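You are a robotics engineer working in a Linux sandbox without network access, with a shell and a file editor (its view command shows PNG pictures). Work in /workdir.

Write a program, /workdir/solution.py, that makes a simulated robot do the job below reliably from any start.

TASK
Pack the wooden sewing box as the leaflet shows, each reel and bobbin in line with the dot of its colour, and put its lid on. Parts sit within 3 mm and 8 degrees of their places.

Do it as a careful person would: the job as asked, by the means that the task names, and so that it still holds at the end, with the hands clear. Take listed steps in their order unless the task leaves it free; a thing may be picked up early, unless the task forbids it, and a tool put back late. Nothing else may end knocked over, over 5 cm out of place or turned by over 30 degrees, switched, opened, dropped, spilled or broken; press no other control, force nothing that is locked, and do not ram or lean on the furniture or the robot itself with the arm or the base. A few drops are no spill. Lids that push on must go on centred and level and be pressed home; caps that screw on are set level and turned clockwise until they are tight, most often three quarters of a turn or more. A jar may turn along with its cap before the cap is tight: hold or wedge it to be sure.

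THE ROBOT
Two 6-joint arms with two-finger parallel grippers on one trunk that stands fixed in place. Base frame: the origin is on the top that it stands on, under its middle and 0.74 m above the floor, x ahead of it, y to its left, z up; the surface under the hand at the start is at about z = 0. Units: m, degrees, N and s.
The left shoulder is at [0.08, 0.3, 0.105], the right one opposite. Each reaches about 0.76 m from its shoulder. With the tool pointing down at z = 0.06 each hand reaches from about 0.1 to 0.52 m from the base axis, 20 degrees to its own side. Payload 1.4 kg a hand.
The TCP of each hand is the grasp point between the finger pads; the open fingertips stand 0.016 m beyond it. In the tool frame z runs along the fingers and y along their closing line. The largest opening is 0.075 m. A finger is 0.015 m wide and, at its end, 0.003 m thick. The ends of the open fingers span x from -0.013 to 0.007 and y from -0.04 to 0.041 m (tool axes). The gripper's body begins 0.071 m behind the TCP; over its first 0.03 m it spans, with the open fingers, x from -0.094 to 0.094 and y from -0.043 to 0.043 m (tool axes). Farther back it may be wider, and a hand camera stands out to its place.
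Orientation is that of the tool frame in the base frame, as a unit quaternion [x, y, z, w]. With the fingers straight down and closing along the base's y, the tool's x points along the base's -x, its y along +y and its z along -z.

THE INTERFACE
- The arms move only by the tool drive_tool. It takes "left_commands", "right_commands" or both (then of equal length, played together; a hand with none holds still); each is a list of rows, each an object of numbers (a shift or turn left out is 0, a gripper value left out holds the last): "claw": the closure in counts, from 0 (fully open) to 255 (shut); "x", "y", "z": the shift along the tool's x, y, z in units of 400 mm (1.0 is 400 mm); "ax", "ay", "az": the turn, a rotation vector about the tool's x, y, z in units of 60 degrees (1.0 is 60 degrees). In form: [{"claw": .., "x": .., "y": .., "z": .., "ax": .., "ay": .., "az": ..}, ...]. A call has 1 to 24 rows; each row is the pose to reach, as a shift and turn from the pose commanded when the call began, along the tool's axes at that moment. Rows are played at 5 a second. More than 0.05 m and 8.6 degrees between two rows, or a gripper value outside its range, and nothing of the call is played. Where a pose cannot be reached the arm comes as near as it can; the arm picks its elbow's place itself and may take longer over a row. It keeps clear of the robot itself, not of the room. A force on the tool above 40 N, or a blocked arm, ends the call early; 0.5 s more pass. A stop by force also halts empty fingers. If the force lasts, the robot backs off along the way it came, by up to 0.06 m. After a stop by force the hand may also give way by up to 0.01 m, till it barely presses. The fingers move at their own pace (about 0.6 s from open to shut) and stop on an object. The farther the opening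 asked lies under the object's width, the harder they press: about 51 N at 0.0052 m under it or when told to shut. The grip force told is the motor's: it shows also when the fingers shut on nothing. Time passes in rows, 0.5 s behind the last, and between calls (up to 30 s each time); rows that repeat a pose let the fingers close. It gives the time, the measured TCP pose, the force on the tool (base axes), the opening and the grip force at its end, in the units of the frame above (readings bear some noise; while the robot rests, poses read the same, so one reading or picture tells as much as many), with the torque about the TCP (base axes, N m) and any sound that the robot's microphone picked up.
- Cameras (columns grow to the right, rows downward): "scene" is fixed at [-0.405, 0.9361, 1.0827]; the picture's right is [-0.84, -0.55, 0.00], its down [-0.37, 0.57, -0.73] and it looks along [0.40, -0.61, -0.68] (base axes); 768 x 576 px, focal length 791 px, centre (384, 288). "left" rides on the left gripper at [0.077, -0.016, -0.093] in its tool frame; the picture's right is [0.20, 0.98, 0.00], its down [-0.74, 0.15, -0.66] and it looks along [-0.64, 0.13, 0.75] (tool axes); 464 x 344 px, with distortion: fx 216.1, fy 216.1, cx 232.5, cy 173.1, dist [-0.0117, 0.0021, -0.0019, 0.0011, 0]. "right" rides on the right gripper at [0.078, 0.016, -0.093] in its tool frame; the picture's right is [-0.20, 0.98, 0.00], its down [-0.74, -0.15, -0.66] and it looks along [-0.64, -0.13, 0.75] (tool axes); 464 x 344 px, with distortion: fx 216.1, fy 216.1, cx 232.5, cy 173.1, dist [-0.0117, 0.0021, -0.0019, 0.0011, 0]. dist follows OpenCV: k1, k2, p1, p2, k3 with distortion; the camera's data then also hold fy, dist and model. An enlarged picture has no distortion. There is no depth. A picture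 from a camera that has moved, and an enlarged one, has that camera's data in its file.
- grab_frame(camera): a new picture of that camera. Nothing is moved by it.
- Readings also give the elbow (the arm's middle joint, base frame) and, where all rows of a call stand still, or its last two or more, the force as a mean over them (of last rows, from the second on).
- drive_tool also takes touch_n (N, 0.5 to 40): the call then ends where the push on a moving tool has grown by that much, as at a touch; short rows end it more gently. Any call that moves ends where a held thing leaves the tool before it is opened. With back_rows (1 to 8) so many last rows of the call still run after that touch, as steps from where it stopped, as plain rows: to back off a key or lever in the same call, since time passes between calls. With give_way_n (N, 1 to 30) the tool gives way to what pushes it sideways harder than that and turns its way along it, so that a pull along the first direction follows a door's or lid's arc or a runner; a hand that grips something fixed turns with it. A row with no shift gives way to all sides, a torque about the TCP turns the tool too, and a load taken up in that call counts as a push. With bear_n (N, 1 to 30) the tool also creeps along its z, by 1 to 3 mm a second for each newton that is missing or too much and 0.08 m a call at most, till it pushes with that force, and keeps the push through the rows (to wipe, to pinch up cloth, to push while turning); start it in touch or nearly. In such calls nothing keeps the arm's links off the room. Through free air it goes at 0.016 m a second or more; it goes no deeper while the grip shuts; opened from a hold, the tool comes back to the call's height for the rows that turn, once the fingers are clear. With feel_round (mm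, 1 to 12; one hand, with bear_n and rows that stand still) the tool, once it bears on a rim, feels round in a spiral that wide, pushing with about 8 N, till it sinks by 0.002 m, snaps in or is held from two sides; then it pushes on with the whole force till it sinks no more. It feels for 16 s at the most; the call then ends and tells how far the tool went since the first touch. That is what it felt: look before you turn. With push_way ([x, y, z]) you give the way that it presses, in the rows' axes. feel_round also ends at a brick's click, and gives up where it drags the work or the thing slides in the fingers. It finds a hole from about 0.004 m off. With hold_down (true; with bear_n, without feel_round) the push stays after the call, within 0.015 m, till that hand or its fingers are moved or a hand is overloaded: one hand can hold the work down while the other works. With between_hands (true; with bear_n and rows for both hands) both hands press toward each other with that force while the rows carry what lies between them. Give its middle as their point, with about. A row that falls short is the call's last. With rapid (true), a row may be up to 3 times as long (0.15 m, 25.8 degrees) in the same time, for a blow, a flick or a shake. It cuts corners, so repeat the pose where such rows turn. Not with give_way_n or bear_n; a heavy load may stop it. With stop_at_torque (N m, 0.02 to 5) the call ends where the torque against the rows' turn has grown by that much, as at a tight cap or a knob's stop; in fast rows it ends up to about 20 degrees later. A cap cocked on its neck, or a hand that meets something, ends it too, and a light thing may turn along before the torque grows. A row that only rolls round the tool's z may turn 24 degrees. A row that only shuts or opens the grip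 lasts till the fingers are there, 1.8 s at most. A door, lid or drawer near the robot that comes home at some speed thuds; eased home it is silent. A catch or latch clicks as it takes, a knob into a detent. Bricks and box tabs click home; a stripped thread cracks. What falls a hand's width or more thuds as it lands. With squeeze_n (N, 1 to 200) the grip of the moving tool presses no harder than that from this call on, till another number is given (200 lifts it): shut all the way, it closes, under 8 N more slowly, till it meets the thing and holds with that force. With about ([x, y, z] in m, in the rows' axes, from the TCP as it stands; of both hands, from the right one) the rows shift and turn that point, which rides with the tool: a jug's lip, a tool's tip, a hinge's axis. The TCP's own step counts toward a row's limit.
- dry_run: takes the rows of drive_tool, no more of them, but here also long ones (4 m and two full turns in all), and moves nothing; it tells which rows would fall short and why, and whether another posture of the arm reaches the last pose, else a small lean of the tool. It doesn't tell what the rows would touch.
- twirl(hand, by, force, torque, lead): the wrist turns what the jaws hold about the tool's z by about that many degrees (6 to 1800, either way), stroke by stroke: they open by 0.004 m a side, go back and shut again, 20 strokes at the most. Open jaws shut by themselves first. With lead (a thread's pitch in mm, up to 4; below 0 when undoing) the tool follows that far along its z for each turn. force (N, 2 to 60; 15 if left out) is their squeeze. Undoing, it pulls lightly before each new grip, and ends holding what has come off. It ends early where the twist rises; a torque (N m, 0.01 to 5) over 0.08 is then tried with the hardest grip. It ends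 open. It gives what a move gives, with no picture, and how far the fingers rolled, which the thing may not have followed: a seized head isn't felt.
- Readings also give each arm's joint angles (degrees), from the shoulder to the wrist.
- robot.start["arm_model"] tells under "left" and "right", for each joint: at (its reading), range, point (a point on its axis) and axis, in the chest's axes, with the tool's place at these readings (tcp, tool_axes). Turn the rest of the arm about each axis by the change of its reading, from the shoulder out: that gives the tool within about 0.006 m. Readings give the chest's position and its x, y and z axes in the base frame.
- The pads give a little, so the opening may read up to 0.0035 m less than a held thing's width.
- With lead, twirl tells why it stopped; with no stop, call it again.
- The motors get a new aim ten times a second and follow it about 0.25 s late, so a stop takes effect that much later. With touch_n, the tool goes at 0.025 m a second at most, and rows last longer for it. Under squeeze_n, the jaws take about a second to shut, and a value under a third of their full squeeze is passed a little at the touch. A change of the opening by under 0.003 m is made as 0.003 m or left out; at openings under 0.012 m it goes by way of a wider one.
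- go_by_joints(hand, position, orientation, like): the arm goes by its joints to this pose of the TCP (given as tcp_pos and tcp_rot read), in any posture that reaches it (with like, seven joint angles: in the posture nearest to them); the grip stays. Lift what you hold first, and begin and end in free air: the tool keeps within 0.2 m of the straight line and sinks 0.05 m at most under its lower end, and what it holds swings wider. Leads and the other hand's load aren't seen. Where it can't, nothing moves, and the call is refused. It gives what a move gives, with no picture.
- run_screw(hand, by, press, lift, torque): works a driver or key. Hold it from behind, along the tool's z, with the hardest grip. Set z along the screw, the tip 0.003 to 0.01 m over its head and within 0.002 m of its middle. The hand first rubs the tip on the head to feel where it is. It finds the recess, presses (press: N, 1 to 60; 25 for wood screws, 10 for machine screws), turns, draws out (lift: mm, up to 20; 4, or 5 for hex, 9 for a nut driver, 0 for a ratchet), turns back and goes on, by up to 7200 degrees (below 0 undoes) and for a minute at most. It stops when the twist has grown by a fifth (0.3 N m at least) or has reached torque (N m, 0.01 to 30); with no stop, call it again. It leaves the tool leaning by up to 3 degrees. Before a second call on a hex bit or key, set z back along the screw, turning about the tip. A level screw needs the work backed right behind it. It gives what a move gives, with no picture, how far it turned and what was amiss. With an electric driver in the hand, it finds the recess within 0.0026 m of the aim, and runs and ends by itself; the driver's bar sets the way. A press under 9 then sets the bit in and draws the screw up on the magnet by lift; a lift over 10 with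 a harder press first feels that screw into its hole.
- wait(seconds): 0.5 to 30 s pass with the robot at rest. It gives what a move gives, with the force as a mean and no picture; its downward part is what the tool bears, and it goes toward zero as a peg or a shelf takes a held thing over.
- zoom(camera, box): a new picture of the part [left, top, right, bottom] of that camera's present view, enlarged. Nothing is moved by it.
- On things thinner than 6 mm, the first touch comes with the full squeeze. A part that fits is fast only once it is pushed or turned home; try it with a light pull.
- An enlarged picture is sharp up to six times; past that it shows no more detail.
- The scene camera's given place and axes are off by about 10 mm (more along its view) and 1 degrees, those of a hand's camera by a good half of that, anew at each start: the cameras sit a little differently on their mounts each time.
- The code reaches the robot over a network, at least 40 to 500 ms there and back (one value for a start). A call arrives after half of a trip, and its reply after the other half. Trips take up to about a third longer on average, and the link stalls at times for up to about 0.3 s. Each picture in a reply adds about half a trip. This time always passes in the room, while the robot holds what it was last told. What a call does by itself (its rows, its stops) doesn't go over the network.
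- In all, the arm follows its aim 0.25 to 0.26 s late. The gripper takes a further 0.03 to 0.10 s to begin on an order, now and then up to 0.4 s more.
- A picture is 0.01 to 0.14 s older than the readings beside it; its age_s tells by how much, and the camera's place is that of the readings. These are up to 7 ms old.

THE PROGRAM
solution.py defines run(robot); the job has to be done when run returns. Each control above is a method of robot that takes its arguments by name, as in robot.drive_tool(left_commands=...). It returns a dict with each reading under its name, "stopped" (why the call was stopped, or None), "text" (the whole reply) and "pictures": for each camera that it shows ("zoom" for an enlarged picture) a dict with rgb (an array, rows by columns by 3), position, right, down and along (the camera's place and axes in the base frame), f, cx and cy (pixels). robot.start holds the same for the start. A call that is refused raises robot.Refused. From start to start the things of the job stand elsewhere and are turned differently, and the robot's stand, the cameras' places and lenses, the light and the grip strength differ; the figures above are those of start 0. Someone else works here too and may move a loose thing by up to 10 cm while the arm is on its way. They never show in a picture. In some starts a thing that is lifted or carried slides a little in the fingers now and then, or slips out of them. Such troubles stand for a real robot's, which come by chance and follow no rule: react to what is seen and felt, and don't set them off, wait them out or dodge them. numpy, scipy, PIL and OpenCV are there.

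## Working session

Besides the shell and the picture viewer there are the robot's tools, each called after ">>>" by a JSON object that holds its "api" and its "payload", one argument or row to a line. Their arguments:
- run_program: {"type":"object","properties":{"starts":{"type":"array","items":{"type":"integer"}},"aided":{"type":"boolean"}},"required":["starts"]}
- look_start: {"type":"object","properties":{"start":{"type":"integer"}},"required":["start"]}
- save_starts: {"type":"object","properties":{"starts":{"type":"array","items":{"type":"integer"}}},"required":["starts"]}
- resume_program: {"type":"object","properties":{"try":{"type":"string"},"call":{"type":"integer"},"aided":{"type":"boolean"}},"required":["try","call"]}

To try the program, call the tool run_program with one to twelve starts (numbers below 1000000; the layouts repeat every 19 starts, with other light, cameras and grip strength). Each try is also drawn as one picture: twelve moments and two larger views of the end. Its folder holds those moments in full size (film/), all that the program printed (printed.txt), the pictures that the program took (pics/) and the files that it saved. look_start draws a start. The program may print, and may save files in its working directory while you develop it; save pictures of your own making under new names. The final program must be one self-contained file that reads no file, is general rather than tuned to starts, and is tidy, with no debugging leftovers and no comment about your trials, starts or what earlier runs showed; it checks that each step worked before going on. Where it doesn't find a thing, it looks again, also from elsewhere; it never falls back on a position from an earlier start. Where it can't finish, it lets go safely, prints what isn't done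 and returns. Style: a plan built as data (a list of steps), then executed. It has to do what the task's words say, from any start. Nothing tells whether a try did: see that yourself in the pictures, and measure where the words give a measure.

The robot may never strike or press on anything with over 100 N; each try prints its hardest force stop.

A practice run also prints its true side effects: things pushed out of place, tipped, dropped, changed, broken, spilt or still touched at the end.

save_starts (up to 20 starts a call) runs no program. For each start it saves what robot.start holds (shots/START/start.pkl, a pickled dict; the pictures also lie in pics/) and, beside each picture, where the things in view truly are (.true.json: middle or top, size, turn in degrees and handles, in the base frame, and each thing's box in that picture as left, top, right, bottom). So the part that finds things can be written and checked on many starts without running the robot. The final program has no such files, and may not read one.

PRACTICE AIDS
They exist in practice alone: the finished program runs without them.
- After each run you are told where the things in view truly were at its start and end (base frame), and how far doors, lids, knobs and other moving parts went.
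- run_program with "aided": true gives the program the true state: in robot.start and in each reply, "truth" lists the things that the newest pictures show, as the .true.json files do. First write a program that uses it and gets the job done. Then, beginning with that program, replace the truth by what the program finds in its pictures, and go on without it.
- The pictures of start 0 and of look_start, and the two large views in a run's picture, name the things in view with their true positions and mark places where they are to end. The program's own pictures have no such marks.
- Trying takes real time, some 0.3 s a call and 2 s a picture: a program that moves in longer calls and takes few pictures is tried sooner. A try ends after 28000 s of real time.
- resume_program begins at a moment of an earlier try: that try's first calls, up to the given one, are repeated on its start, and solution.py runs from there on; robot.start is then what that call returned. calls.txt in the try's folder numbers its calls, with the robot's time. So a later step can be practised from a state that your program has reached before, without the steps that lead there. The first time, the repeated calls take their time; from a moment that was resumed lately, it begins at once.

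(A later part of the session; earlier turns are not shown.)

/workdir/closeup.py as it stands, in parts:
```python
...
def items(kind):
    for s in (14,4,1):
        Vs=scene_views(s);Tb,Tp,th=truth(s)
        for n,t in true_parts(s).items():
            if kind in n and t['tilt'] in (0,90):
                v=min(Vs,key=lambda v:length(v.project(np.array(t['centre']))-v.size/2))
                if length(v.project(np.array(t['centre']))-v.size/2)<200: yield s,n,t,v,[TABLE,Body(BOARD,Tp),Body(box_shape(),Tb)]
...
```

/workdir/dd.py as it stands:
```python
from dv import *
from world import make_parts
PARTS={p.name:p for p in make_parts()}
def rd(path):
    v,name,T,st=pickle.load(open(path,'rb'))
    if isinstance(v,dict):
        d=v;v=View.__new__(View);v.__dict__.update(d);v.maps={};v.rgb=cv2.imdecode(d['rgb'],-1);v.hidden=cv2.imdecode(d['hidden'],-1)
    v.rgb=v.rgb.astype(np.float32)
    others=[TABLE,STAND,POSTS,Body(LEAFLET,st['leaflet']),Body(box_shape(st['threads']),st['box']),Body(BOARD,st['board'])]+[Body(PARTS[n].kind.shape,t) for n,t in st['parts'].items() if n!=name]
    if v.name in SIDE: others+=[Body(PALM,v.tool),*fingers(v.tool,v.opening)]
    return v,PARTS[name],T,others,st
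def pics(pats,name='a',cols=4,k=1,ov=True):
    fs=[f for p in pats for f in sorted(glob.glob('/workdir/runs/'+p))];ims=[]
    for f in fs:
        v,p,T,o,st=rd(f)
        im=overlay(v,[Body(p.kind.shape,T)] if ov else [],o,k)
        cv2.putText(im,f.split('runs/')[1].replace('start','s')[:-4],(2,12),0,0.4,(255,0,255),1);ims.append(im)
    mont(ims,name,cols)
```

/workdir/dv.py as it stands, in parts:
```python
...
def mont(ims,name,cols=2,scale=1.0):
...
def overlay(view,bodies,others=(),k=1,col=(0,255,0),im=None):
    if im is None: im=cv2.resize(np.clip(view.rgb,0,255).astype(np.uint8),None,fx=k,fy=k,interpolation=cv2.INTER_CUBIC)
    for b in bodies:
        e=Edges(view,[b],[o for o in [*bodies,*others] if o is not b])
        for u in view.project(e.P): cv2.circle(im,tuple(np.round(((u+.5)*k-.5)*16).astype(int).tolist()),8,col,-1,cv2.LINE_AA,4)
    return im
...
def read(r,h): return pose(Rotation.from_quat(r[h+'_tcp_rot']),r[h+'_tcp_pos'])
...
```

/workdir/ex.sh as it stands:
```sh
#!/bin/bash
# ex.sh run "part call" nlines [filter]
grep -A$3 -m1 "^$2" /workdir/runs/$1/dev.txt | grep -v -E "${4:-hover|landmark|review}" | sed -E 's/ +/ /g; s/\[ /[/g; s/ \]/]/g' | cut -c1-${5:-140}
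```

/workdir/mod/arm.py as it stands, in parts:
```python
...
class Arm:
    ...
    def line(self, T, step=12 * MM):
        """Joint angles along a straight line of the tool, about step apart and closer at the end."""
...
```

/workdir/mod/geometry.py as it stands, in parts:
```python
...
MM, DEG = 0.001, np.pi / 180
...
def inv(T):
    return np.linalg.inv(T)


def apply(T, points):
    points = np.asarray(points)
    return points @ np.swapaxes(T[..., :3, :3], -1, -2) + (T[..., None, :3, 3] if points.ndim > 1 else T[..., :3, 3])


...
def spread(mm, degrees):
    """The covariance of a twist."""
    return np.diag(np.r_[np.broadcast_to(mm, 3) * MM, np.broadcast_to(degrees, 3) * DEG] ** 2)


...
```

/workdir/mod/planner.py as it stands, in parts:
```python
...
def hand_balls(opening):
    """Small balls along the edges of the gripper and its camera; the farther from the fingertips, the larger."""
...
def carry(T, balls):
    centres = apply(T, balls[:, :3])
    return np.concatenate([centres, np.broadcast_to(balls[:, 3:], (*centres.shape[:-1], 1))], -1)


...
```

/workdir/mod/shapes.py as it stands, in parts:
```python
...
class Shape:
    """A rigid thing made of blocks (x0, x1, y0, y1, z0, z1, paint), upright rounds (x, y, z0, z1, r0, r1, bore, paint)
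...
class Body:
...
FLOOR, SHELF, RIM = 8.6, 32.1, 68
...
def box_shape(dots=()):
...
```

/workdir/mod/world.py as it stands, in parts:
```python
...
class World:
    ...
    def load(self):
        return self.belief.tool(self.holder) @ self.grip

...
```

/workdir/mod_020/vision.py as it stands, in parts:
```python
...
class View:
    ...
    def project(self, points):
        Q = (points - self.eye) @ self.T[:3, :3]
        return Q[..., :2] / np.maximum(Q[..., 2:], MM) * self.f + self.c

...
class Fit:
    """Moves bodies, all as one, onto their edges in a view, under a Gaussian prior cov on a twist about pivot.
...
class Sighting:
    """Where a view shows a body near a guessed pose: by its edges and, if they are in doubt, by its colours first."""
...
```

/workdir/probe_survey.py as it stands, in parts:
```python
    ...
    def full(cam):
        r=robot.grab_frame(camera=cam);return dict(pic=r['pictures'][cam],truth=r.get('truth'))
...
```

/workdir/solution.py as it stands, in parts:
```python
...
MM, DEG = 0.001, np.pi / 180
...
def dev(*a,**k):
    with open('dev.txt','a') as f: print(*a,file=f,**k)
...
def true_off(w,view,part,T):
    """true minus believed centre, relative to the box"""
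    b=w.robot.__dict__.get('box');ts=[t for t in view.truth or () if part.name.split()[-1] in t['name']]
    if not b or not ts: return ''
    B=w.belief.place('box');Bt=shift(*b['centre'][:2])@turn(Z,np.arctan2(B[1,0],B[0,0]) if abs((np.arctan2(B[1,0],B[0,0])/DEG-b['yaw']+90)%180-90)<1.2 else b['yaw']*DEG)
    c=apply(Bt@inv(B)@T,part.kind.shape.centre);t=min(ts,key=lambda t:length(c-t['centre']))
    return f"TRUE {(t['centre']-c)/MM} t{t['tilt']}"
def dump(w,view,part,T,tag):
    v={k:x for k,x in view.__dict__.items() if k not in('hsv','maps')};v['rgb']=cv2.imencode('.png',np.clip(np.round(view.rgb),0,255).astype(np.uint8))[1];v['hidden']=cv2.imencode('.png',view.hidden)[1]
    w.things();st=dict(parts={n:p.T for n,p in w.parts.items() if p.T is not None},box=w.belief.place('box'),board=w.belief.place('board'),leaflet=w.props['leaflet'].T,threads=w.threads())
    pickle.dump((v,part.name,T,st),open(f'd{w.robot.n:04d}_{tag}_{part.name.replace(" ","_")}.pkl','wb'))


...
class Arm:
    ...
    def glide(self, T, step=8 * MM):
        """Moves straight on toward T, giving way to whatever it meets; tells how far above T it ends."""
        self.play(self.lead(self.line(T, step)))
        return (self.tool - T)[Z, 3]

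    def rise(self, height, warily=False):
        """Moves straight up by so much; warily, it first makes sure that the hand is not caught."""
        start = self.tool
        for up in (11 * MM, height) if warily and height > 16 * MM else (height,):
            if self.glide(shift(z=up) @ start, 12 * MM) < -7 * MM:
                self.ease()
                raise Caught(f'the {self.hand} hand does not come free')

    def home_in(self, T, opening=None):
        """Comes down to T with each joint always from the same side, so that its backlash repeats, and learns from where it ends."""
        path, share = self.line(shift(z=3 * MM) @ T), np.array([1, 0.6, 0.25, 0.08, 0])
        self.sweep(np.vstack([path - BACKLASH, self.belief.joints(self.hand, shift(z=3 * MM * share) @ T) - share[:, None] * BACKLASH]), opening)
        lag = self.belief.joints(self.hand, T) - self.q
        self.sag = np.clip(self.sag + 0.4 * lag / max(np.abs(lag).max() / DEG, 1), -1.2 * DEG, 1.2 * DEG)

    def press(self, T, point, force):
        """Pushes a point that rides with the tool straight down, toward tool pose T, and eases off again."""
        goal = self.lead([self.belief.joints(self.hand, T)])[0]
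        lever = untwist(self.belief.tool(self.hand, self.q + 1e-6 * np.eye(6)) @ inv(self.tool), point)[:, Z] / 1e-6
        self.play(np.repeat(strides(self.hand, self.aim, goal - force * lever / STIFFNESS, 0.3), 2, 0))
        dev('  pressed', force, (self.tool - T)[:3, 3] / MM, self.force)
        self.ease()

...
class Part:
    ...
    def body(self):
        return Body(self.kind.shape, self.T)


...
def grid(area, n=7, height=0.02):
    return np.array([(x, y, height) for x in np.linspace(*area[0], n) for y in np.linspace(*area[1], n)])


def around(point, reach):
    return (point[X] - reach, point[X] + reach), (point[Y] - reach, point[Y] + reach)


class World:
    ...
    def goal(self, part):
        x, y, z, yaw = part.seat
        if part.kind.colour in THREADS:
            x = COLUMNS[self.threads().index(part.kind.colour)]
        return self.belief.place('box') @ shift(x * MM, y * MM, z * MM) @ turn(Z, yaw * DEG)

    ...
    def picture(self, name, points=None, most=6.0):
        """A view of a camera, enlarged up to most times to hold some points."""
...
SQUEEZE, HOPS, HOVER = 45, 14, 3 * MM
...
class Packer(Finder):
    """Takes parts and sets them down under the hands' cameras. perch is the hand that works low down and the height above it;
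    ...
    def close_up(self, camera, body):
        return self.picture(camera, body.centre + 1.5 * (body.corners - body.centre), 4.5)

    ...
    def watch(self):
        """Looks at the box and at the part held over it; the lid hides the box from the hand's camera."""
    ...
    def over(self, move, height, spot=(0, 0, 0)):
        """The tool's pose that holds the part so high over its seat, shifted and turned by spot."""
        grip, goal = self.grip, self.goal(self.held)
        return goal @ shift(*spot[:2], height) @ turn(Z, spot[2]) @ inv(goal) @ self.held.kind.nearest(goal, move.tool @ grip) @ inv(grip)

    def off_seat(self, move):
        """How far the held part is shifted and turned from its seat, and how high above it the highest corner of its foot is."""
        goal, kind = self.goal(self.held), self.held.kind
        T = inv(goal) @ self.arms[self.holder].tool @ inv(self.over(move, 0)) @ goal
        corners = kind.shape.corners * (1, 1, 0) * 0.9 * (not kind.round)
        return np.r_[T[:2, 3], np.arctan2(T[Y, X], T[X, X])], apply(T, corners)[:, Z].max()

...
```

```bash
cd /workdir && export OMP_NUM_THREADS=1; cat dv.py | head -60; ls runs/022_start3 | grep -E "state|load_pin" | head -30 | tr '\n' ' '; for r in 020_start3 020_start7 020_start0 022_start0 022_start7 022_start12; do echo $r; grep -A22 -m1 "^pincushion" runs/$r/dev.txt | grep -E " in |BLOCK|after|pressed|seat|put" | sed -E 's/ +/ /g' | cut -c1-130; done
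```

```text
import sys,pickle,json,time,glob; sys.path.insert(0,'/workdir/mod')
from vision import *
from PIL import Image
np.set_printoptions(precision=3,suppress=True,linewidth=170)
def mont(ims,name,cols=2,scale=1.0):
    ims=[np.clip(np.asarray(i),0,255).astype(np.uint8) for i in ims]
    if scale!=1: ims=[cv2.resize(i,None,fx=scale,fy=scale,interpolation=cv2.INTER_AREA if scale<1 else cv2.INTER_CUBIC) for i in ims]
    h=max(i.shape[0] for i in ims);w=max(i.shape[1] for i in ims)
    W=np.zeros((h*((len(ims)+cols-1)//cols),w*cols,3),np.uint8)
    for k,i in enumerate(ims):
        if i.ndim==2: i=np.dstack([i]*3)
        W[(k//cols)*h:(k//cols)*h+i.shape[0],(k%cols)*w:(k%cols)*w+i.shape[1]]=i[...,:3]
    Image.fromarray(W).save('/workdir/v/'+name+'.png')
def overlay(view,bodies,others=(),k=1,col=(0,255,0),im=None):
    if im is None: im=cv2.resize(np.clip(view.rgb,0,255).astype(np.uint8),None,fx=k,fy=k,interpolation=cv2.INTER_CUBIC)
    for b in bodies:
        e=Edges(view,[b],[o for o in [*bodies,*others] if o is not b])
        for u in view.project(e.P): cv2.circle(im,tuple(np.round(((u+.5)*k-.5)*16).astype(int).tolist()),8,col,-1,cv2.LINE_AA,4)
    return im
def load(path):
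    d=json.load(open(path+'.json'));d['rgb']=np.array(Image.open(path+'.png').convert('RGB'));return d
def truth(s):
    th=json.load(open(f'/workdir/shots/{s%19}/pics/000_scene.true.json'))['things']
    b=th[0];c=[t for t in th if 'chalk' in t['name']][0]['centre']
    return shift(*b['centre'][:2])@turn(Z,b['yaw']*DEG),shift(c[0]-.01,c[1]-.093),th
def start(s): return pickle.load(open(f'/workdir/shots/{s}/start.pkl','rb'))
def read(r,h): return pose(Rotation.from_quat(r[h+'_tcp_rot']),r[h+'_tcp_pos'])
def xyw(T): return np.r_[T[:2,3]*1000,np.degrees(np.arctan2(T[1,0],T[0,0]))].round(1)
def offline(s,run=None):
    from search import Finder as World
    class R: start=globals()['start'](s%19)
    p=sorted(glob.glob(f'/workdir/runs/{run or "*"}_start{s}/survey.pkl'))[-1]
    views,belief,gain=pickle.load(open(p,'rb'))
    w=World(R());w.belief=belief;w.gain=gain;w.landmarks=dict(box=box_shape(),board=BOARD)
    for a in w.arms.values(): a.belief=belief
    for v in views.values(): v.rgb=v.rgb.astype(np.float32)
    return w,views
def true_parts(s):
    out={};n=dict(reel=0,bobbin=0)
    th=truth(s)[2]
    order=[t for t in th if 'reel' in t['name'] or 'bobbin' in t['name']]
    k=-1
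    for t in order:
        if 'reel' in t['name']: k+=1
        out[THREADS[min(k,4)]+(' reel' if 'reel' in t['name'] else ' bobbin')]=t
    for t in th:
        for a,b in (('tape','tape measure'),('cushion','pincushion'),('tube','needle tube'),('chalk','chalk'),('thimble','thimble'),('divider','divider'),('lid','lid')):
            if a in t['name']: out[b]=t
    return out
def show(run,pats,name='a',cols=2,scale=1.0):
    fs=[f for p in pats for f in sorted(glob.glob(f'/workdir/runs/{run}/{p}'))]
    print([f.split('/')[-1] for f in fs]);mont([np.array(Image.open(f).convert('RGB')) for f in fs],name,cols,scale)
d0862_load_pincushion.pkl d0867_load_pincushion.pkl d0870_load_pincushion.pkl d0875_load_pincushion.pkl d0880_load_pincushion.pkl d0885_load_pincushion.pkl d0891_load_pincushion.pkl d0896_load_pincushion.pkl d0901_load_pincushion.pkl d0908_load_pincushion.pkl d0913_load_pincushion.pkl d0918_load_pincushion.pkl d0925_load_pincushion.pkl d0930_load_pincushion.pkl d0937_load_pincushion.pkl d0943_load_pincushion.pkl d0948_load_pincushion.pkl d0962_load_pincushion.pkl d0965_load_pincushion.pkl d0971_load_pincushion.pkl d0977_load_pincushion.pkl d0984_load_pincushion.pkl d0989_load_pincushion.pkl d0994_load_pincushion.pkl d0999_load_pincushion.pkl d1005_load_pincushion.pkl d1011_load_pincushion.pkl d1016_load_pincushion.pkl d1022_load_pincushion.pkl d1029_load_pincushion.pkl 020_start3
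 put cost 1.1 room 3.3 True [445.1 134. 8.6]
 in 2.6 lag -0.1 [-0.8 -0.1 -0. ] 2.4 [ 0. 1.1 -0.6]
 in -2.0 lag 1.9 [-0.4 0.6 -0. ] -0.1 [-0.2 0.1 0.3]
 0.88/0.55 0.84/0.54 seen 0.96 seat pincushion [0.3 0.6 1.4] tilt 2.5 TRUE [ 0.6 1.3 -1.3] t0
020_start7
TROUBLE the right arm was stopped: stopped in row 5 (right hand): the held thing left the tool; the commanded pose is now the meas
 put cost 4.8 room 22.3 False [210. -40. 0.]
020_start0
 put cost 5.4 room 26.5 False [190. 100. 0.]
 put cost 1.5 room 4.6 True [417.2 31.4 8.6]
 in 2.6 lag 0.2 [-0.1 0.6 -0. ] 2.9 [ 1.1 -0.5 0.6]
022_start0
 put cost 2.3 room 3.1 True [417. 30.9 8.6]
 in 2.6 lag 1.6 [ 0.3 1. -0.1] 4.2 [0. 0.3 0.8]
 in -2.0 lag 3.3 [ 0.7 1.4 -0. ] 1.4 [-0.6 0. 0.3]
 0.85/0.80 0.85/0.79 seen 0.91 seat pincushion [-0.1 -0.7 -0.1] tilt 0.2 TRUE [-0.8 0.6 -0.9] t0
 put cost 2.1 room 1.8 True [371.9 31. 26.6]
022_start7
 put cost 4.0 room 0.9 True [182.3 89.7 8.6]
 in 2.6 lag -0.1 [0.8 0.3 0.2] 2.5 [ 0.3 -1.2 0.9]
 in -2.0 lag 2.4 [0.8 0.3 0.1] 0.4 [-1.5 -2. 0.1]
 0.80/0.75 0.80/0.76 seen 0.87 seat pincushion [-0.6 0.8 -0.1] tilt 0.7 TRUE [ 0.2 0.8 -0.9] t0
 put cost 0.4 room 10.2 True [212.4 160.9 8.6]
022_start12
 put cost 8.3 room 30.4 False [150. -60. 0.]
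 put cost 3.5 room 2.7 True [235.8 46.7 8.6]
 in 2.6 lag 0.6 [-0. 0.1 -0. ] 3.2 [-0.6 0.3 0.1]
 in -2.0 lag 4.4 [-0.2 0.5 -0.1] 2.4 [-0.3 -0.1 2.9]
 pressed 5 [0.1 0.1 2.1] [ 0.2 -1.4 8. ]
 after 3.3
```

```bash
cd /workdir && export OMP_NUM_THREADS=1; cat > t.py <<'E'
from dd import *
from planner import hand_balls,carry
v,p,T,o,st=rd('runs/022_start3/d0880_load_pincushion.pkl')
B=inv(st['box'])
print('tool in box\n',B@v.tool, v.opening)
print('part',(B@T)[:3,3]/MM)
for n,t in st['parts'].items(): print(n,(B@t)[:3,3]/MM)
E
python t.py; ls runs/022_start3/film runs/022_start3/pics | head -30; ls runs/022_start3/state* | tr '\n' ' ' | sed 's/runs.022_start3.//g'
```

```text
tool in box
 [[-0.9 -0.3  0.3  0.1]
 [-0.2  1.   0.1  0. ]
 [-0.3 -0.  -1.   0. ]
 [ 0.   0.   0.   1. ]] 0.0392
part [96.9 51.4 24.3]
lid [-325.9  -69.5   -1. ]
tape measure [-34.   -2.    8.6]
pincushion [96.9 51.4 24.3]
needle tube [329.9  55.8   6.2]
divider [299.1  93.1   5.1]
yellow reel [40.  50.   8.6]
blue reel [ 3.  50.   8.6]
red reel [-34.   50.    8.6]
black reel [-71.   50.    8.6]
white reel [-108.    50.     8.6]
chalk [100.  -62.    8.6]
thimble [100.    6.   26.6]
yellow bobbin [ 40.  -56.   32.1]
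blue bobbin [  3.  -56.   32.1]
red bobbin [-34.  -56.   32.1]
black bobbin [-71.  -56.   32.1]
white bobbin [-108.   -56.    32.1]
runs/022_start3/film:
00_0s.png
01_50s.png
02_128s.png
03_257s.png
04_401s.png
05_611s.png
06_839s.png
07_1033s.png
08_1272s.png
09_1740s.png
10_2140s.png
11_2569s.png

runs/022_start3/pics:
000_left.json
000_left.png
000_right.json
000_right.png
000_scene.json
000_scene.png
008_zoom.json
008_zoom.png
009_zoom.json
009_zoom.png
010_scene.json
010_scene.png
011_zoom.json
011_zoom.png
012_zoom.json
state129.pkl state159.pkl state197.pkl state232.pkl state275.pkl state310.pkl state342.pkl state372.pkl state415.pkl state446.pkl state47.pkl state476.pkl state81.pkl state819.pkl state849.pkl 
```

```bash
cd /workdir && export OMP_NUM_THREADS=1; cat depth.py; python - <<'E'
import json
for t in json.load(open('/workdir/shots/0/pics/000_scene.true.json'))['things']:
    if any(k in t['name'] for k in ('chalk','cush','divid','tube','thimble','tape')): print({k:v for k,v in t.items() if k!='box'})
E
./ex.sh 022_start3 "chalk 476" 24
```

```text
from bench import *
from skills import about_centre
def truebox(v,st):
    b=[t for t in v.truth or () if t['name']=='wooden sewing box']
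    if not b: return None
    B=st['box'];return shift(*b[0]['centre'][:2])@turn(Z,np.arctan2(B[1,0],B[0,0]))
def err(v,p,T,st):
    Bt=truebox(v,st);ts=[t for t in v.truth or () if p.name.split()[-1] in t['name']]
    if Bt is None or not ts: return None
    c=apply(Bt@inv(st['box'])@T,p.kind.shape.centre);t=min(ts,key=lambda t:length(c-t['centre']))
    return (c-t['centre'])/MM if length(c-t['centre'])<.012 else None
def job(f):
    v,p,T,o,st=rd(f)
    if v.name=='scene': return
    c=apply(T,p.kind.shape.centre)
    if length((c-st['box'][:3,3])[:2])>.15: return
    s=Sighting(v,Body(p.kind.shape,T),o,p.kind.colour,about_centre(spread((3,1,3),1),v.tool,c))
    e0,e=err(v,p,T,st),err(v,p,s.T,st);ray=unit(c-v.eye)
    if e is None or e0 is None: return
    return f,p.name,e0@ray,e@ray,length(e-ray*(e@ray)),s.score,s.seen,np.sqrt(ray@s.cov[:3,:3]@ray)/MM,ray[2]
if __name__=='__main__':
    fs=[];seen=collections.Counter()
    for f in sorted(glob.glob(f'runs/{sys.argv[1]}/d*_load_*.pkl')):
        k=f.split('/')[1]+f.split('_load_')[1];seen[k]+=1
        if seen[k] in(2,3,5): fs.append(f)
    with mp.Pool(2) as pool: R=[r for r in pool.map(job,fs) if r]
    by=collections.defaultdict(lambda:collections.defaultdict(list))
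    for r in R: by[r[1].split()[-1]][r[0].split('/')[1][9:]+r[1][:3]].append(r[2:])
    for k,d in by.items():
        A=np.array([np.mean(x,0) for x in d.values()])
        print(f'{k:10s} n={len(A)} used {A[:,0].mean():.1f}±{A[:,0].std():.1f} free {A[:,1].mean():.1f}±{A[:,1].std():.1f} lat {A[:,2].mean():.1f} sd {A[:,5].mean():.2f}',A[:,1] if len(A)<6 else '')
{'name': 'pink tape measure', 'centre': [0.275, -0.077, 0.015], 'size': [0.048, 0.048, 0.018], 'yaw': 57.0, 'tilt': 0, 'foot_top_z': [0.006, 0.024]}
{'name': 'green pincushion', 'centre': [0.315, -0.196, 0.026], 'size': [0.04, 0.04, 0.04], 'yaw': -90.0, 'tilt': 0, 'foot_top_z': [0.006, 0.047]}
{'name': 'purple needle tube', 'centre': [0.393, -0.208, 0.032], 'size': [0.016, 0.016, 0.052], 'yaw': 159.0, 'tilt': 0, 'foot_top_z': [0.006, 0.058]}
{'name': 'blue marking chalk', 'centre': [0.375, -0.072, 0.026], 'size': [0.04, 0.008, 0.04], 'yaw': -90.0, 'tilt': 0, 'foot_top_z': [0.006, 0.046]}
{'name': 'wooden divider', 'centre': [0.487, -0.165, 0.031], 'size': [0.005, 0.173, 0.05], 'yaw': 0.0, 'tilt': 0, 'foot_top_z': [0.006, 0.056]}
chalk 476 703 1274
 0.88/0.85 0.87/0.89 seen 0.89 study [1.6 0.6 -1.1] tilt 0.8 TRUE [-0.1 1.8 1.3] t0
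 take left cost 0.7 room 47.7 above -1.2
 down [-0.1 0.4 0.8] [-0.1 -0.3 -0. 0.1 0. -0.]
 grip 7.2 8.0 [1.2 0.3 1.4]
 0.91/0.81 0.91/0.85 seen 0.77 load [-0.5 0.3 0.5] [-0. -0.6 -0.6] TRUE [-0.1 2.4 0.8] t0
 put cost 0.3 room 6.1 True [331.3 133.2 8.6]
 box 0.85 0.85/0.81 0.92/0.83 seen 0.77 load [0. 0. 0.1] [-0. -0.3 0.1] TRUE [0.2 1.6 0.9] t1
 box 0.84 0.83/0.79 0.82/0.83 seen 0.77 load [0. 0.1 0.2] [-0.1 0.1 -0.] TRUE [0.6 0.8 1.] t1
 in 8.4 lag 3.7 [0.3 0.7 0.1] 12.1 [0.6 0.3 4.3]
 BLOCKED [0.3 0.7 0.1] rest 1.3
 box 0.84 0.84/0.77 0.85/0.77 seen 0.77 load [-0.1 0.1 0.4] [-0. -0.4 -0.] TRUE [1.2 1.1 1.] t0
 in 8.4 lag 2.8 [0.4 -0.3 0.1] 11.3 [0.3 0.4 2.7]
 BLOCKED [0.4 -0.3 0.1] rest 2.1
 box 0.84 0.82/0.80 0.89/0.81 seen 0.77 load [0. 0. 0.1] [-0.1 -0.3 0.1] TRUE [1.1 1.5 0.7] t1
 in 8.4 lag 3.0 [-1.1 -0.4 0.1] 11.4 [0.1 0.1 2.8]
 BLOCKED [-1.1 -0.4 0.1] rest 2.0
 box 0.84 0.79/0.80 0.80/0.85 seen 0.77 load [0. 0. 0.1] [-0.1 -0.1 0.2] TRUE [0.6 1.5 1.5] t1
```

```bash
cd /workdir && export OMP_NUM_THREADS=1; ls runs/022_start*/d*chalk* | awk -F/ '{print $2"/"$3}' | grep -E "study|seat" | tr '\n' ' '; cat > t.py <<'E'
from dd import *
import glob
ims=[]
for r in (3,12):
  for tag in('study','load'):
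    f=sorted(glob.glob(f'runs/022_start{r}/d*_{tag}_chalk.pkl'))[0 if tag=='study' else 2]
    v,p,T,o,st=rd(f)
    s=Sighting(v,Body(p.kind.shape,T),o,p.kind.colour,spread(2,1))
    ims.append(overlay(v,[Body(p.kind.shape,s.T)],o,1))
mont(ims,'a',2)
E
python t.py
```

```text
022_start0/d0531_study_chalk.pkl 022_start0/d0649_seat_chalk.pkl 022_start12/d0471_study_chalk.pkl 022_start12/d0798_seat_chalk.pkl 022_start12/d0804_seat_chalk.pkl 022_start3/d0481_study_chalk.pkl 022_start3/d0819_seat_chalk.pkl 022_start7/d0516_study_chalk.pkl 022_start7/d0540_study_chalk.pkl 022_start7/d0555_study_chalk.pkl 022_start7/d0622_seat_chalk.pkl 
```

View /workdir/v/a.png

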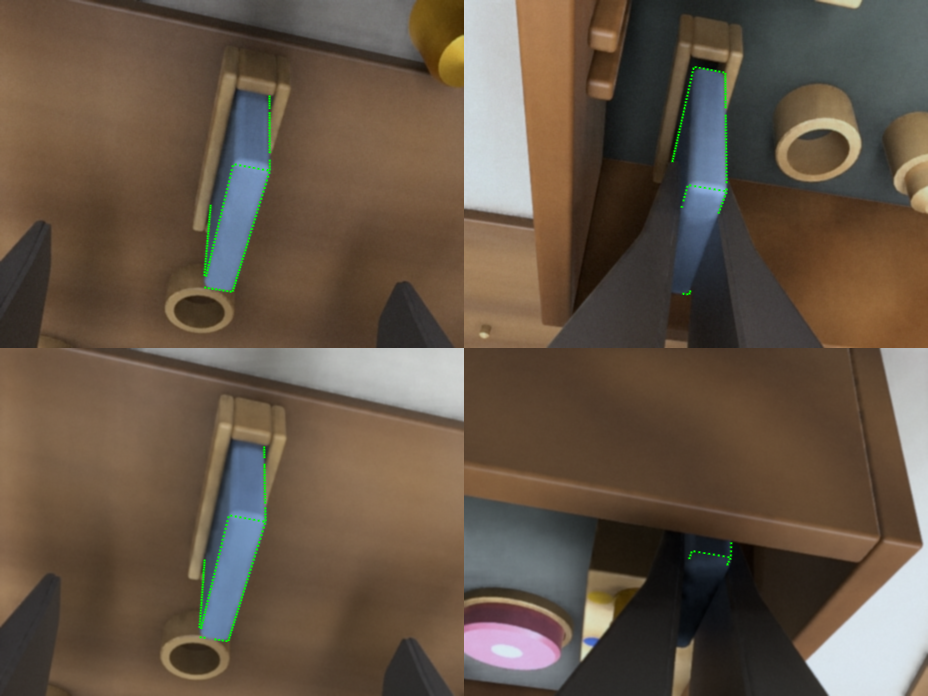

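```bash
cd /workdir && export OMP_NUM_THREADS=1; cat build.py; python build.py dev "RESUME=('022_start3',849)" && cat >> solution.py <<'E'


def probe_insert(self, move):
    part, arm, catch = self.held, self.arms[self.holder], self.held.catch * MM
    arm.home_in(self.over(move, catch + HOVER))
    self.watch()
    def snap(tag):
        v = self.close_up(arm.hand, Body(part.kind.shape, self.load())); dump(self, v, part, self.load(), tag)
        v = self.picture('scene', part.body.centre + grid(around((0, 0), 0.06), 2, 0.03)); dump(self, v, part, self.load(), tag + 's')
    spots = [(0, 0)] + [(r * np.cos(a), r * np.sin(a)) for r in (2.5, 5) for a in np.arange(0, 360, 60) * DEG]
    for k, s in enumerate(spots):
        spot = np.r_[s, 0] * MM
        for _ in range(2): arm.home_in(self.over(move, catch + HOVER, spot))
        a = self.off_seat(move)
        arm.glide(self.over(move, catch - 5 * MM, spot), 2.5 * MM)
        b = self.off_seat(move)
        o = self.robot.wait(seconds=1)
        dev('P', spot / MM, a[0][:2] / MM, b[0][:2] / MM, f'h {b[1] / MM:.1f}', o['left_contact_force'], o['left_torque'], true_off(self, self.picture('left'), part, self.load()))
        if k == 0: snap('probe')
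        arm.rise(max(catch - b[1], 0) + 2 * HOVER, True)
    for _ in range(2): arm.home_in(self.over(move, catch + HOVER))
    arm.glide(self.over(move, catch - 5 * MM), 2.5 * MM)
    for force in (6, 12, 20):
        arm.press(self.over(move, catch, self.off_seat(move)[0]), self.goal(part)[:3, 3], force)
        dev('  after', self.off_seat(move)[0][:2] / MM, f'{self.off_seat(move)[1] / MM:.1f}')
    snap('pressed')
    raise SystemExit
Packer.insert = probe_insert
_run = run
def run(robot):
    try: _run(robot)
    except SystemExit: pass
E
```

```text
"""build.py [dev] [ONLY=(...)] [RESUME=(run,n)]: joins mod/*.py into solution.py"""
import re,sys
DEV='dev' in sys.argv;out=[]
for m in 'geometry shapes vision belief'.split()+['dev']*DEV+'arm planner world search skills job'.split():
    text=open(f'/workdir/mod/{m}.py').read()
    if m=='dev': text+=''.join(a+'\n' for a in sys.argv if '=' in a)
    lines=[l for l in text.split('\n') if not re.match(r'from \w+ import \*',l)]
    if not DEV: lines=[l for l in lines if not l.endswith('# dev') and not l.strip().startswith('dev(')]
    out.append('\n'.join(lines).strip('\n'))
head=open('/workdir/mod/head.txt').read()
open('/workdir/solution.py','w').write(head+'\n\n\n'.join(out)+'\n')
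compile(open('/workdir/solution.py').read(),'solution.py','exec');print(sum(o.count('\n') for o in out),'lines')
2123 lines
```

>>> {"api": "resume_program", "payload": {
  "try": "022_start3",
  "call": 849,
  "aided": true
}}

```text
start 3: the program ran to its end; ended at 1312 s after 112 calls; force stops 0; side effects: kit cushion is still touched; kit box is still touched; picture: runs/023_start3/film.png
truly, at the start (base frame, m): wooden sewing box middle [0.392, 0.233, 0.034], turned -89.0 degrees; cotton reel middle [0.522, -0.092, 0.022], turned 2.0 degrees; plastic bobbin middle [0.3, -0.195, 0.006], turned 71.0 degrees; cotton reel middle [0.349, -0.156, 0.028], turned -169.0 degrees; plastic bobbin middle [0.323, 0.024, 0.012], turned 91.0 degrees; cotton reel middle [0.435, 0.028, 0.028], turned -90.0 degrees; plastic bobbin middle [0.081, -0.132, 0.006], turned -105.0 degrees; cotton reel middle [0.435, -0.034, 0.028], turned -90.0 degrees; plastic bobbin middle [0.187, 0.032, 0.006], turned -115.0 degrees; cotton reel middle [0.39, -0.094, 0.028], turned 174.0 degrees; plastic bobbin middle [0.338, -0.044, 0.012], turned -122.0 degrees; pink tape measure middle [0.124, -0.021, 0.009], turned -153.0 degrees; green pincushion middle [0.315, -0.096, 0.026], turned -90.0 degrees; brass thimble middle [0.418, 0.066, 0.011], turned -17.0 degrees; purple needle tube middle [0.451, -0.096, 0.032], turned 14.0 degrees; blue marking chalk middle [0.375, 0.028, 0.026], turned -90.0 degrees
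truly, at the end (base frame, m): wooden sewing box middle [0.392, 0.233, 0.034], turned -90.0 degrees; cotton reel middle [0.441, 0.342, 0.03], turned 54.0 degrees; plastic bobbin middle [0.335, 0.341, 0.038], turned -108.0 degrees; cotton reel middle [0.441, 0.305, 0.03], turned 173.0 degrees; plastic bobbin middle [0.335, 0.304, 0.038], turned 153.0 degrees; cotton reel middle [0.441, 0.268, 0.03], turned -54.0 degrees; cotton reel middle [0.442, 0.23, 0.03], turned -37.0 degrees; cotton reel middle [0.442, 0.194, 0.03], turned -74.0 degrees; pink tape measure middle [0.39, 0.267, 0.017], turned -91.0 degrees; green pincushion middle [0.444, 0.134, 0.034], turned -94.0 degrees; brass thimble middle [0.399, 0.133, 0.037], turned 148.0 degrees; purple needle tube middle [0.451, -0.096, 0.032], turned 14.0 degrees; blue marking chalk middle [0.331, 0.133, 0.028], turned -90.0 degrees; wooden divider middle [0.487, -0.065, 0.031], turned 0.0 degrees; sewing box lid middle [0.318, 0.557, 0.024], turned -5.0 degrees; leaflet middle [0.62, 0.23, 0.133], turned -90.0 degrees
```

```bash
cd /workdir && export OMP_NUM_THREADS=1; sed -E 's/ +/ /g; s/\[ /[/g' runs/023_start3/dev.txt | cut -c1-170; cat > t.py <<'E'
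from dd import *
pics(['023_start3/d*probe*.pkl','023_start3/d*pressed*.pkl'],cols=2,ov=False)
E
python t.py
```

```text
pincushion 849 0 1955
 0.83/0.82 0.83/0.79 seen 1.00 study [0.9 -2. 0.6] tilt 0.9 TRUE [-0.9 1.1 -0.7] t0
 take left cost 2.7 room 48.3 above 0.4
 down [0.9 -0.1 3.9] [-0.1 -0.3 -0.4 0.4 -0.1 0.1]
 down [1.2 -0.1 0.3]
 grip 39.2 40.0 [0.6 -0.1 0.8]
 0.87/0.91 0.86/0.91 seen 1.00 load [-0.7 0.4 -0.1] [0.5 -0.6 -0.2] TRUE [0.1 1.6 -1.2] t0
 put cost 3.2 room 1.2 True [444.6 133.8 8.6]
 box 0.87 0.87/0.87 0.87/0.87 seen 1.00 load [0.1 -0. -0.1] [0. 0.2 -0. ] TRUE [-1.1 1. -0.6] t1
 box 0.84 0.88/0.83 0.88/0.83 seen 1.00 load [0. -0. -0.1] [-0.1 0.1 0. ] TRUE [-0.8 -0.2 -0.2] t0
P [0. 0. 0.] [0.2 1.1] [-0.3 1.5] h 6.7 [0.8, -0.8, 0.8] [0.02, 0.03, 0.0] TRUE [-1.3 1. 0.3] t1
P [2.5 0. 0. ] [2. -0.6] [1.3 0.1] h 6.8 [-0.2, -0.2, 1.7] [-0.01, 0.04, 0.0] TRUE [-0.5 2.6 0.2] t1
P [1.3 2.2 0. ] [1.5 2.8] [0.3 2.8] h 7.4 [-0.7, 0.6, 0.5] [-0.01, 0.02, -0.02] TRUE [-1.3 0.8 0.6] t1
P [-1.2 2.2 0. ] [-0.2 1.5] [-0.6 2. ] h 7.1 [-0.1, -0.5, 0.3] [-0.01, -0.03, -0.01] TRUE [-2. 0.7 0.2] t1
P [-2.5 0. 0. ] [-3.6 -0.7] [-2.2 0.9] h 6.9 [-1.0, 0.6, 0.3] [0.06, -0.02, 0.02] TRUE [-1. 0.9 -0.1] t1
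P [-1.3 -2.2 0. ] [-1.7 -1.6] [-0.9 -1.5] h 6.9 [0.7, -0.4, 1.9] [-0.01, 0.03, 0.02] TRUE [-1.6 1.5 -0.2] t1
P [1.3 -2.2 0. ] [0.9 -1.9] [0.5 -1.4] h 7.2 [1.5, 0.0, 1.3] [-0.04, 0.05, 0.01] TRUE [-1.8 0.9 -0.1] t1
P [5. 0. 0.] [3.1 1. ] [2.3 1.1] h 6.7 [0.1, 1.2, 0.8] [0.0, -0.06, -0.05] TRUE [-1. 2.8 0.5] t1
P [2.5 4.3 0. ] [1.8 2.8] [0.9 1.4] h 7.3 [-0.8, 1.4, 1.6] [-0.11, -0.05, -0.07] TRUE [-1.5 2. 0.9] t1
P [-2.5 4.3 0. ] [-1.4 3.2] [-1.1 2.1] h 6.9 [-2.6, 0.2, 2.6] [-0.04, -0.07, -0.05] TRUE [-2. 0.3 0.4] t0
P [-5. 0. 0.] [-4.9 0.7] [-4.3 1.7] h 7.1 [0.2, -0.3, 3.0] [0.03, 0.11, -0.02] TRUE [-1.7 0.8 -0.1] t1
P [-2.5 -4.3 0. ] [-2.9 -3.4] [-2.9 -2.6] h 7.2 [-0.1, -0.8, 2.2] [-0.02, 0.07, 0.03] TRUE [-1.3 0.9 0.9] t1
P [2.5 -4.3 0. ] [1.8 -4.1] [1.4 -3.7] h 7.5 [1.0, 0.2, 1.6] [-0.01, 0.03, 0.01] TRUE [-0.4 1.9 0.9] t1
 pressed 6 [-0.4 0.1 -2.1] [0.4 -1.2 5.9]
 after [0.6 0.6] 6.7
 pressed 12 [-1.2 -0.2 -3.9] [-1. 0.9 10.4]
 after [1.7 0.3] 6.5
 pressed 20 [-2.9 -0.2 -6.2] [1.7 1.4 16.1]
 after [2.6 -0.3] 6.0
```

View /workdir/v/a.png

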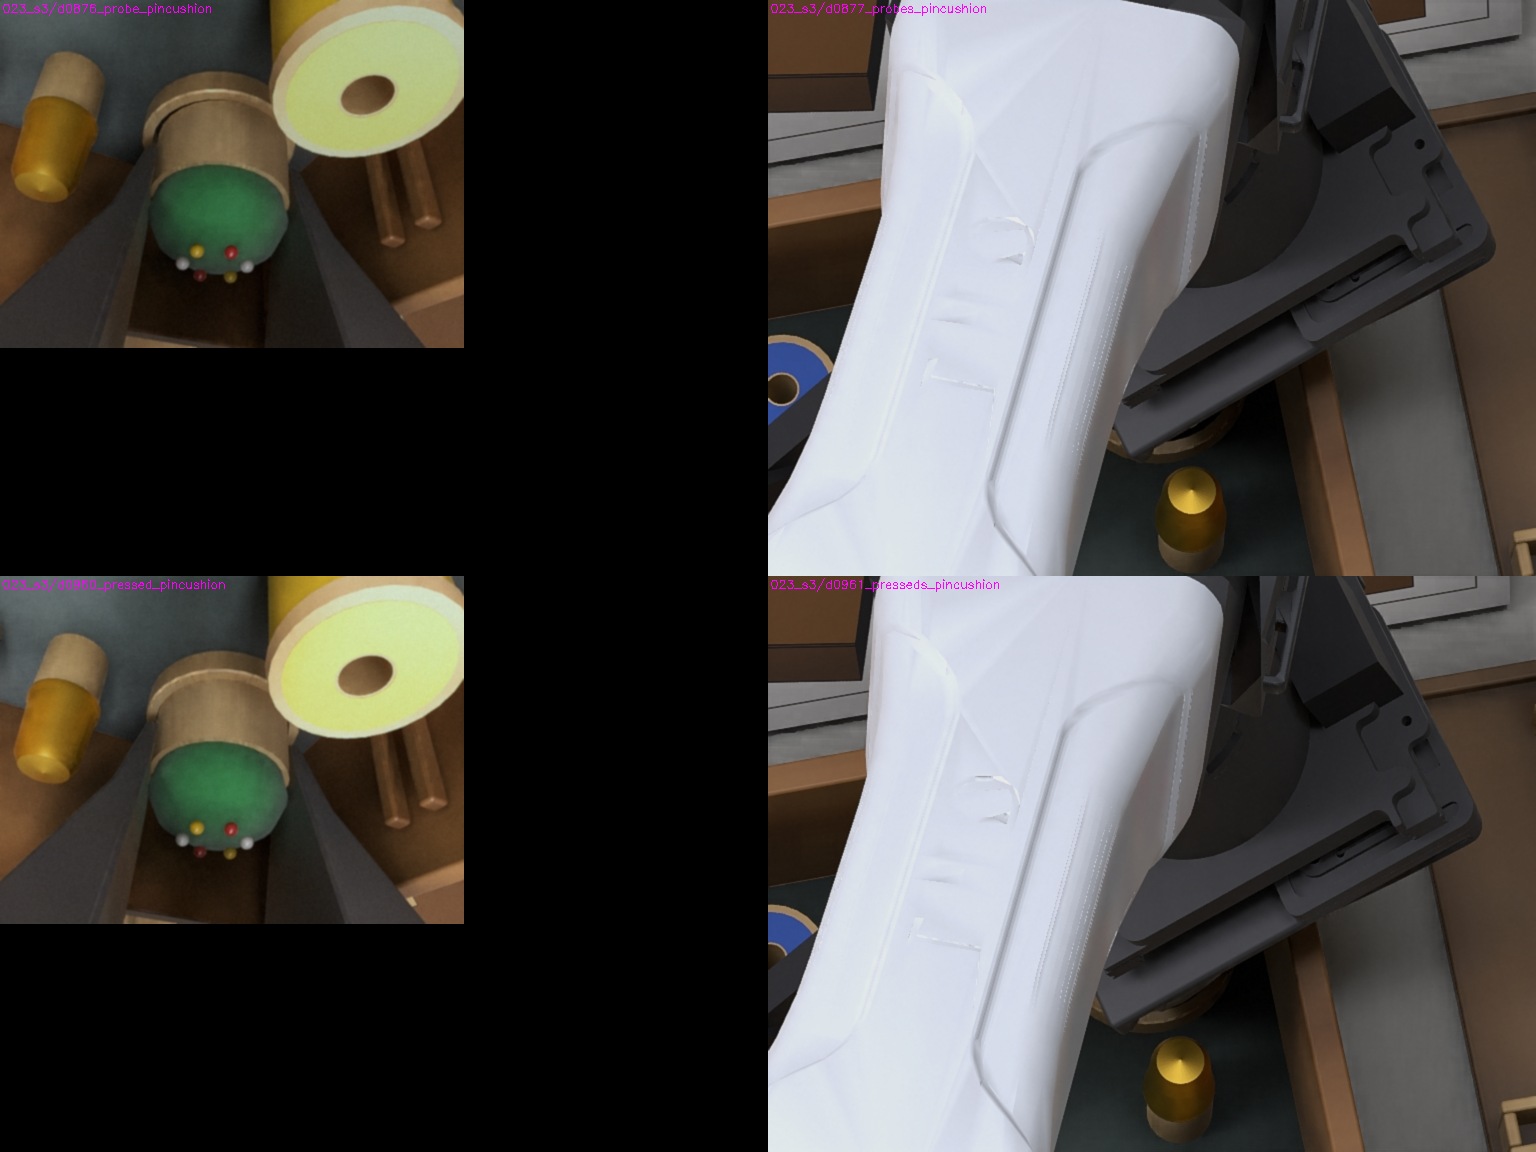

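```bash
cd /workdir && export OMP_NUM_THREADS=1; cat > t.py <<'E'
from dd import *
import re
ims=[]
ring=Shape(rounds=[(100, 52, FLOOR, 16.2, 23.7, 23.7, 20.55, 'beech')],pitch=1)
for f in ['023_start3/d0876_probe_pincushion.pkl','023_start3/d0960_pressed_pincushion.pkl','022_start3/d0880_load_pincushion.pkl']:
    v,p,T,o,st=rd('runs/'+f);B=st['box']
    if 'load' in f: T=st['parts']['pincushion']
    s=Sighting(v,Body(p.kind.shape,T),o,p.kind.colour,spread(1,1))
    r=Fit(v,[Body(ring,B)],[b for b in o if b.shape is not box_shape(st['threads'])]+[Body(p.kind.shape,s.T),Body(Shape([(-130,130,-87,87,1,FLOOR,'felt')]),B)],apply(B,ring.centre),spread((1.5,1.5,0.1),0.01))
    print((inv(B)@T)[:3,3]/MM,(inv(B)@s.T)[:3,3]/MM,'ring',apply(inv(B)@r.motion@B,ring.centre)/MM,r.score,r.count)
    im=overlay(v,[Body(p.kind.shape,s.T),Body(box_shape(st['threads']),B)],[b for b in o if b.shape is not box_shape(st['threads'])],3)
    c=(v.project(apply(B,ring.centre+(0,0,.012)))*3).astype(int);ims.append(im[max(c[1]-200,0):c[1]+200,c[0]-270:c[0]+270])
P=np.array([[float(x) for x in re.findall(r'-?\d+\.\d*',l)] for l in open('runs/022_start3/dev.txt').read().split('pincushion 849')[1].split('\n') if 'BLOCKED' in l])
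im=np.full((400,540,3),255,np.uint8)
for k in range(-4,5): cv2.line(im,(270+50*k,0),(270+50*k,400),(200,200,200));cv2.line(im,(0,200+50*k),(540,200+50*k),(200,200,200))
for x,y,_,r in P: cv2.circle(im,(int(270+50*x),int(200-50*y)),4,(int(np.clip(128+100*(r-.6),0,255)),0,int(np.clip(128-100*(r-.6),0,255))),-1)
mont(ims+[im],'a',2)
E
python t.py
```

```text
[99.5 53.6 15.4] [99.5 53.6 15.7] ring [99.2 52.2 12.4] 0.6862745098039216 153
[102.6  51.9  14. ] [102.8  52.1  14.3] ring [101.7  51.7  12.4] 0.6530612244897959 147
[96.9 51.4 24.3] [96.9 51.3 24.4] ring [99.9 52.1 12.5] 0.7828571428571428 175
```

View /workdir/v/a.png

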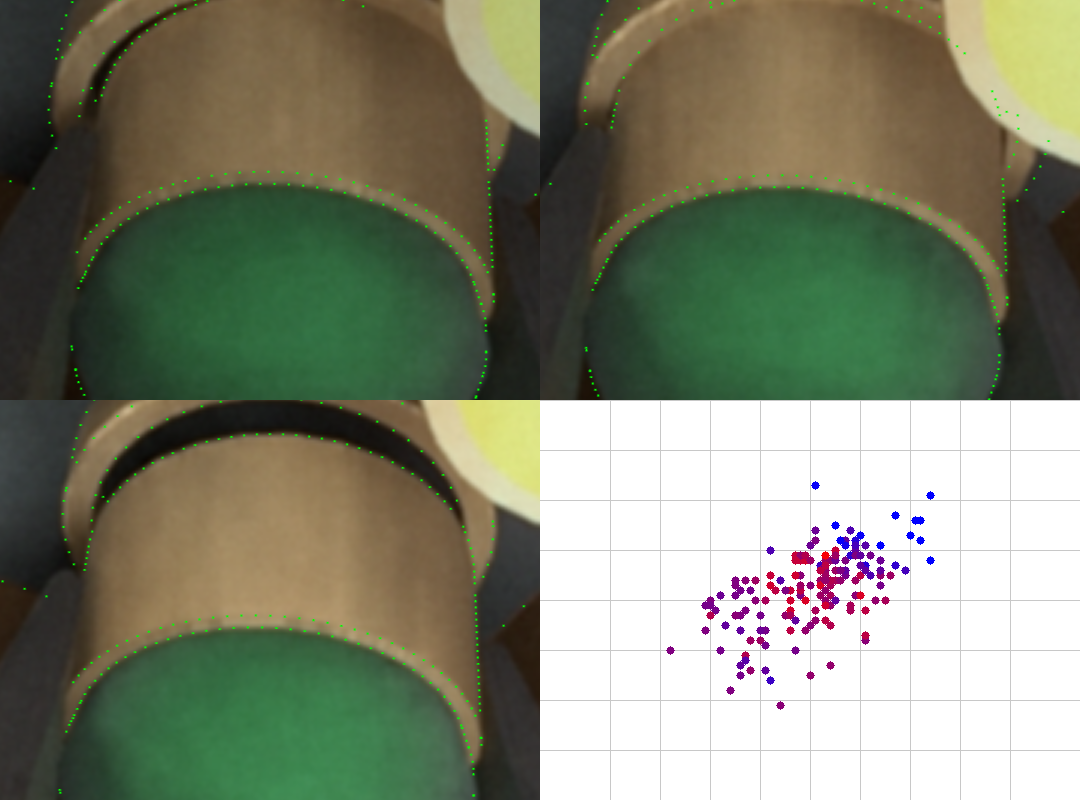

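```bash
cd /workdir && export OMP_NUM_THREADS=1; cat > t.py <<'E'
from dd import *
from planner import hand_balls,carry
np.set_printoptions(precision=1)
v,p,T,o,st=rd('runs/023_start3/d0876_probe_pincushion.pkl');B=st['box']
L=inv(v.tool)@B
print(np.round((inv(B)@v.tool)[:3,:3],3).tolist(),(inv(B)@v.tool)[:3,3]/MM)
print('+y rim');
for x in range(95,131,7): print(apply(L,np.array([x,87.1,68])*MM)/MM)
print('+x rim');
for y in range(25,88,10): print(apply(L,np.array([130.2,y,68])*MM)/MM)
print('guide',apply(L,np.array([70.7,82.3,54.7])*MM)/MM,'ring',apply(L,np.array([[100+23.7*np.cos(a),52+23.7*np.sin(a),16.2] for a in (1.4,1.8,-1.3,-1.7)])*MM)/MM)
b=carry(inv(L),hand_balls(0.039))/MM
k=np.argsort(87.1-b[:,1]+np.maximum(b[:,2]-68,0)*3)[:3];print(b[k],hand_balls(0.039)[k]/MM)
k=np.argsort(130.2-b[:,0]+np.maximum(b[:,2]-68,0)*3)[:3];print(b[k],hand_balls(0.039)[k]/MM)
E
python t.py; cat fingm.py | head -40
```

```text
[[-0.92, -0.26, 0.292], [-0.242, 0.966, 0.095], [-0.307, 0.017, -0.952]] [94.5 51.6 40.9]
+y rim
[-17.4  34.6 -22.3]
[-23.8  32.8 -20.3]
[-30.3  31.  -18.2]
[-36.7  29.1 -16.2]
[-43.2  27.3 -14.1]
[-49.6  25.5 -12.1]
+x rim
[-34.7 -34.5 -17.9]
[-37.2 -24.8 -17. ]
[-39.6 -15.2 -16. ]
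[-42.   -5.5 -15.1]
[-44.4   4.1 -14.1]
[-46.9  13.8 -13.2]
[-49.3  23.4 -12.2]
guide [ 10.2  36.1 -17.2] ring [[ -7.   20.1  28.5]
 [  1.8  22.2  25.7]
 [  2.1 -25.1  24.8]
 [ 10.9 -23.3  22. ]]
[[108.4  81.1  67.    2.7]
 [108.   80.3  62.6   2.5]
 [ 92.2  79.7  66.1   2.9]] [[-28.   25.3 -18.    2.7]
 [-26.1  24.6 -14.    2.5]
 [-12.5  28.1 -22.    2.9]]
[[122.4  38.4  67.    2.7]
 [121.6  32.3  66.2   2.7]
 [121.5  38.3  62.5   2.5]] [[-30.5 -19.5 -18.    2.7]
 [-28.  -25.3 -18.    2.7]
 [-28.3 -19.5 -14.    2.5]]
import sys; sys.path.insert(0,'src')
from vis import *
MOUNT={'left':pose(Ro.from_rotvec([-0.5998,-0.4881,1.3041]).as_matrix(),(0.0752,-0.0159,-0.0927)),'right':pose(Ro.from_rotvec([-0.5152,-0.6326,1.6901]).as_matrix(),(0.0774,0.0161,-0.0930))}
F0=dict(b0=-5,f0=5,t0=1.2,z1=14,b1=-7.5,f1=6.3,t1=2,z2=-2,b2=-20,f2=7,t2=4.5,z3=-20,b3=-34,f3=8,t3=11,z4=-42,b4=-50,f4=9,t4=20)
def finger(p,s,op):
    p={**p,'z0':16};L=[[(p[f'b{i}'],s*op*500,p[f'z{i}']),(p[f'f{i}'],s*op*500,p[f'z{i}']),(p[f'f{i}'],s*(op*500+p[f't{i}']),p[f'z{i}']),(p[f'b{i}']+.3*p[f't{i}'],s*(op*500+p[f't{i}']*.7),p[f'z{i}'])] for i in range(5)]
    return [(a,b,'grip') for a,b in zip(L,L[1:])]
def both(p,op): return Shape(wedges=finger(p,1,op)+finger(p,-1,op),pitch=1.0)
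```

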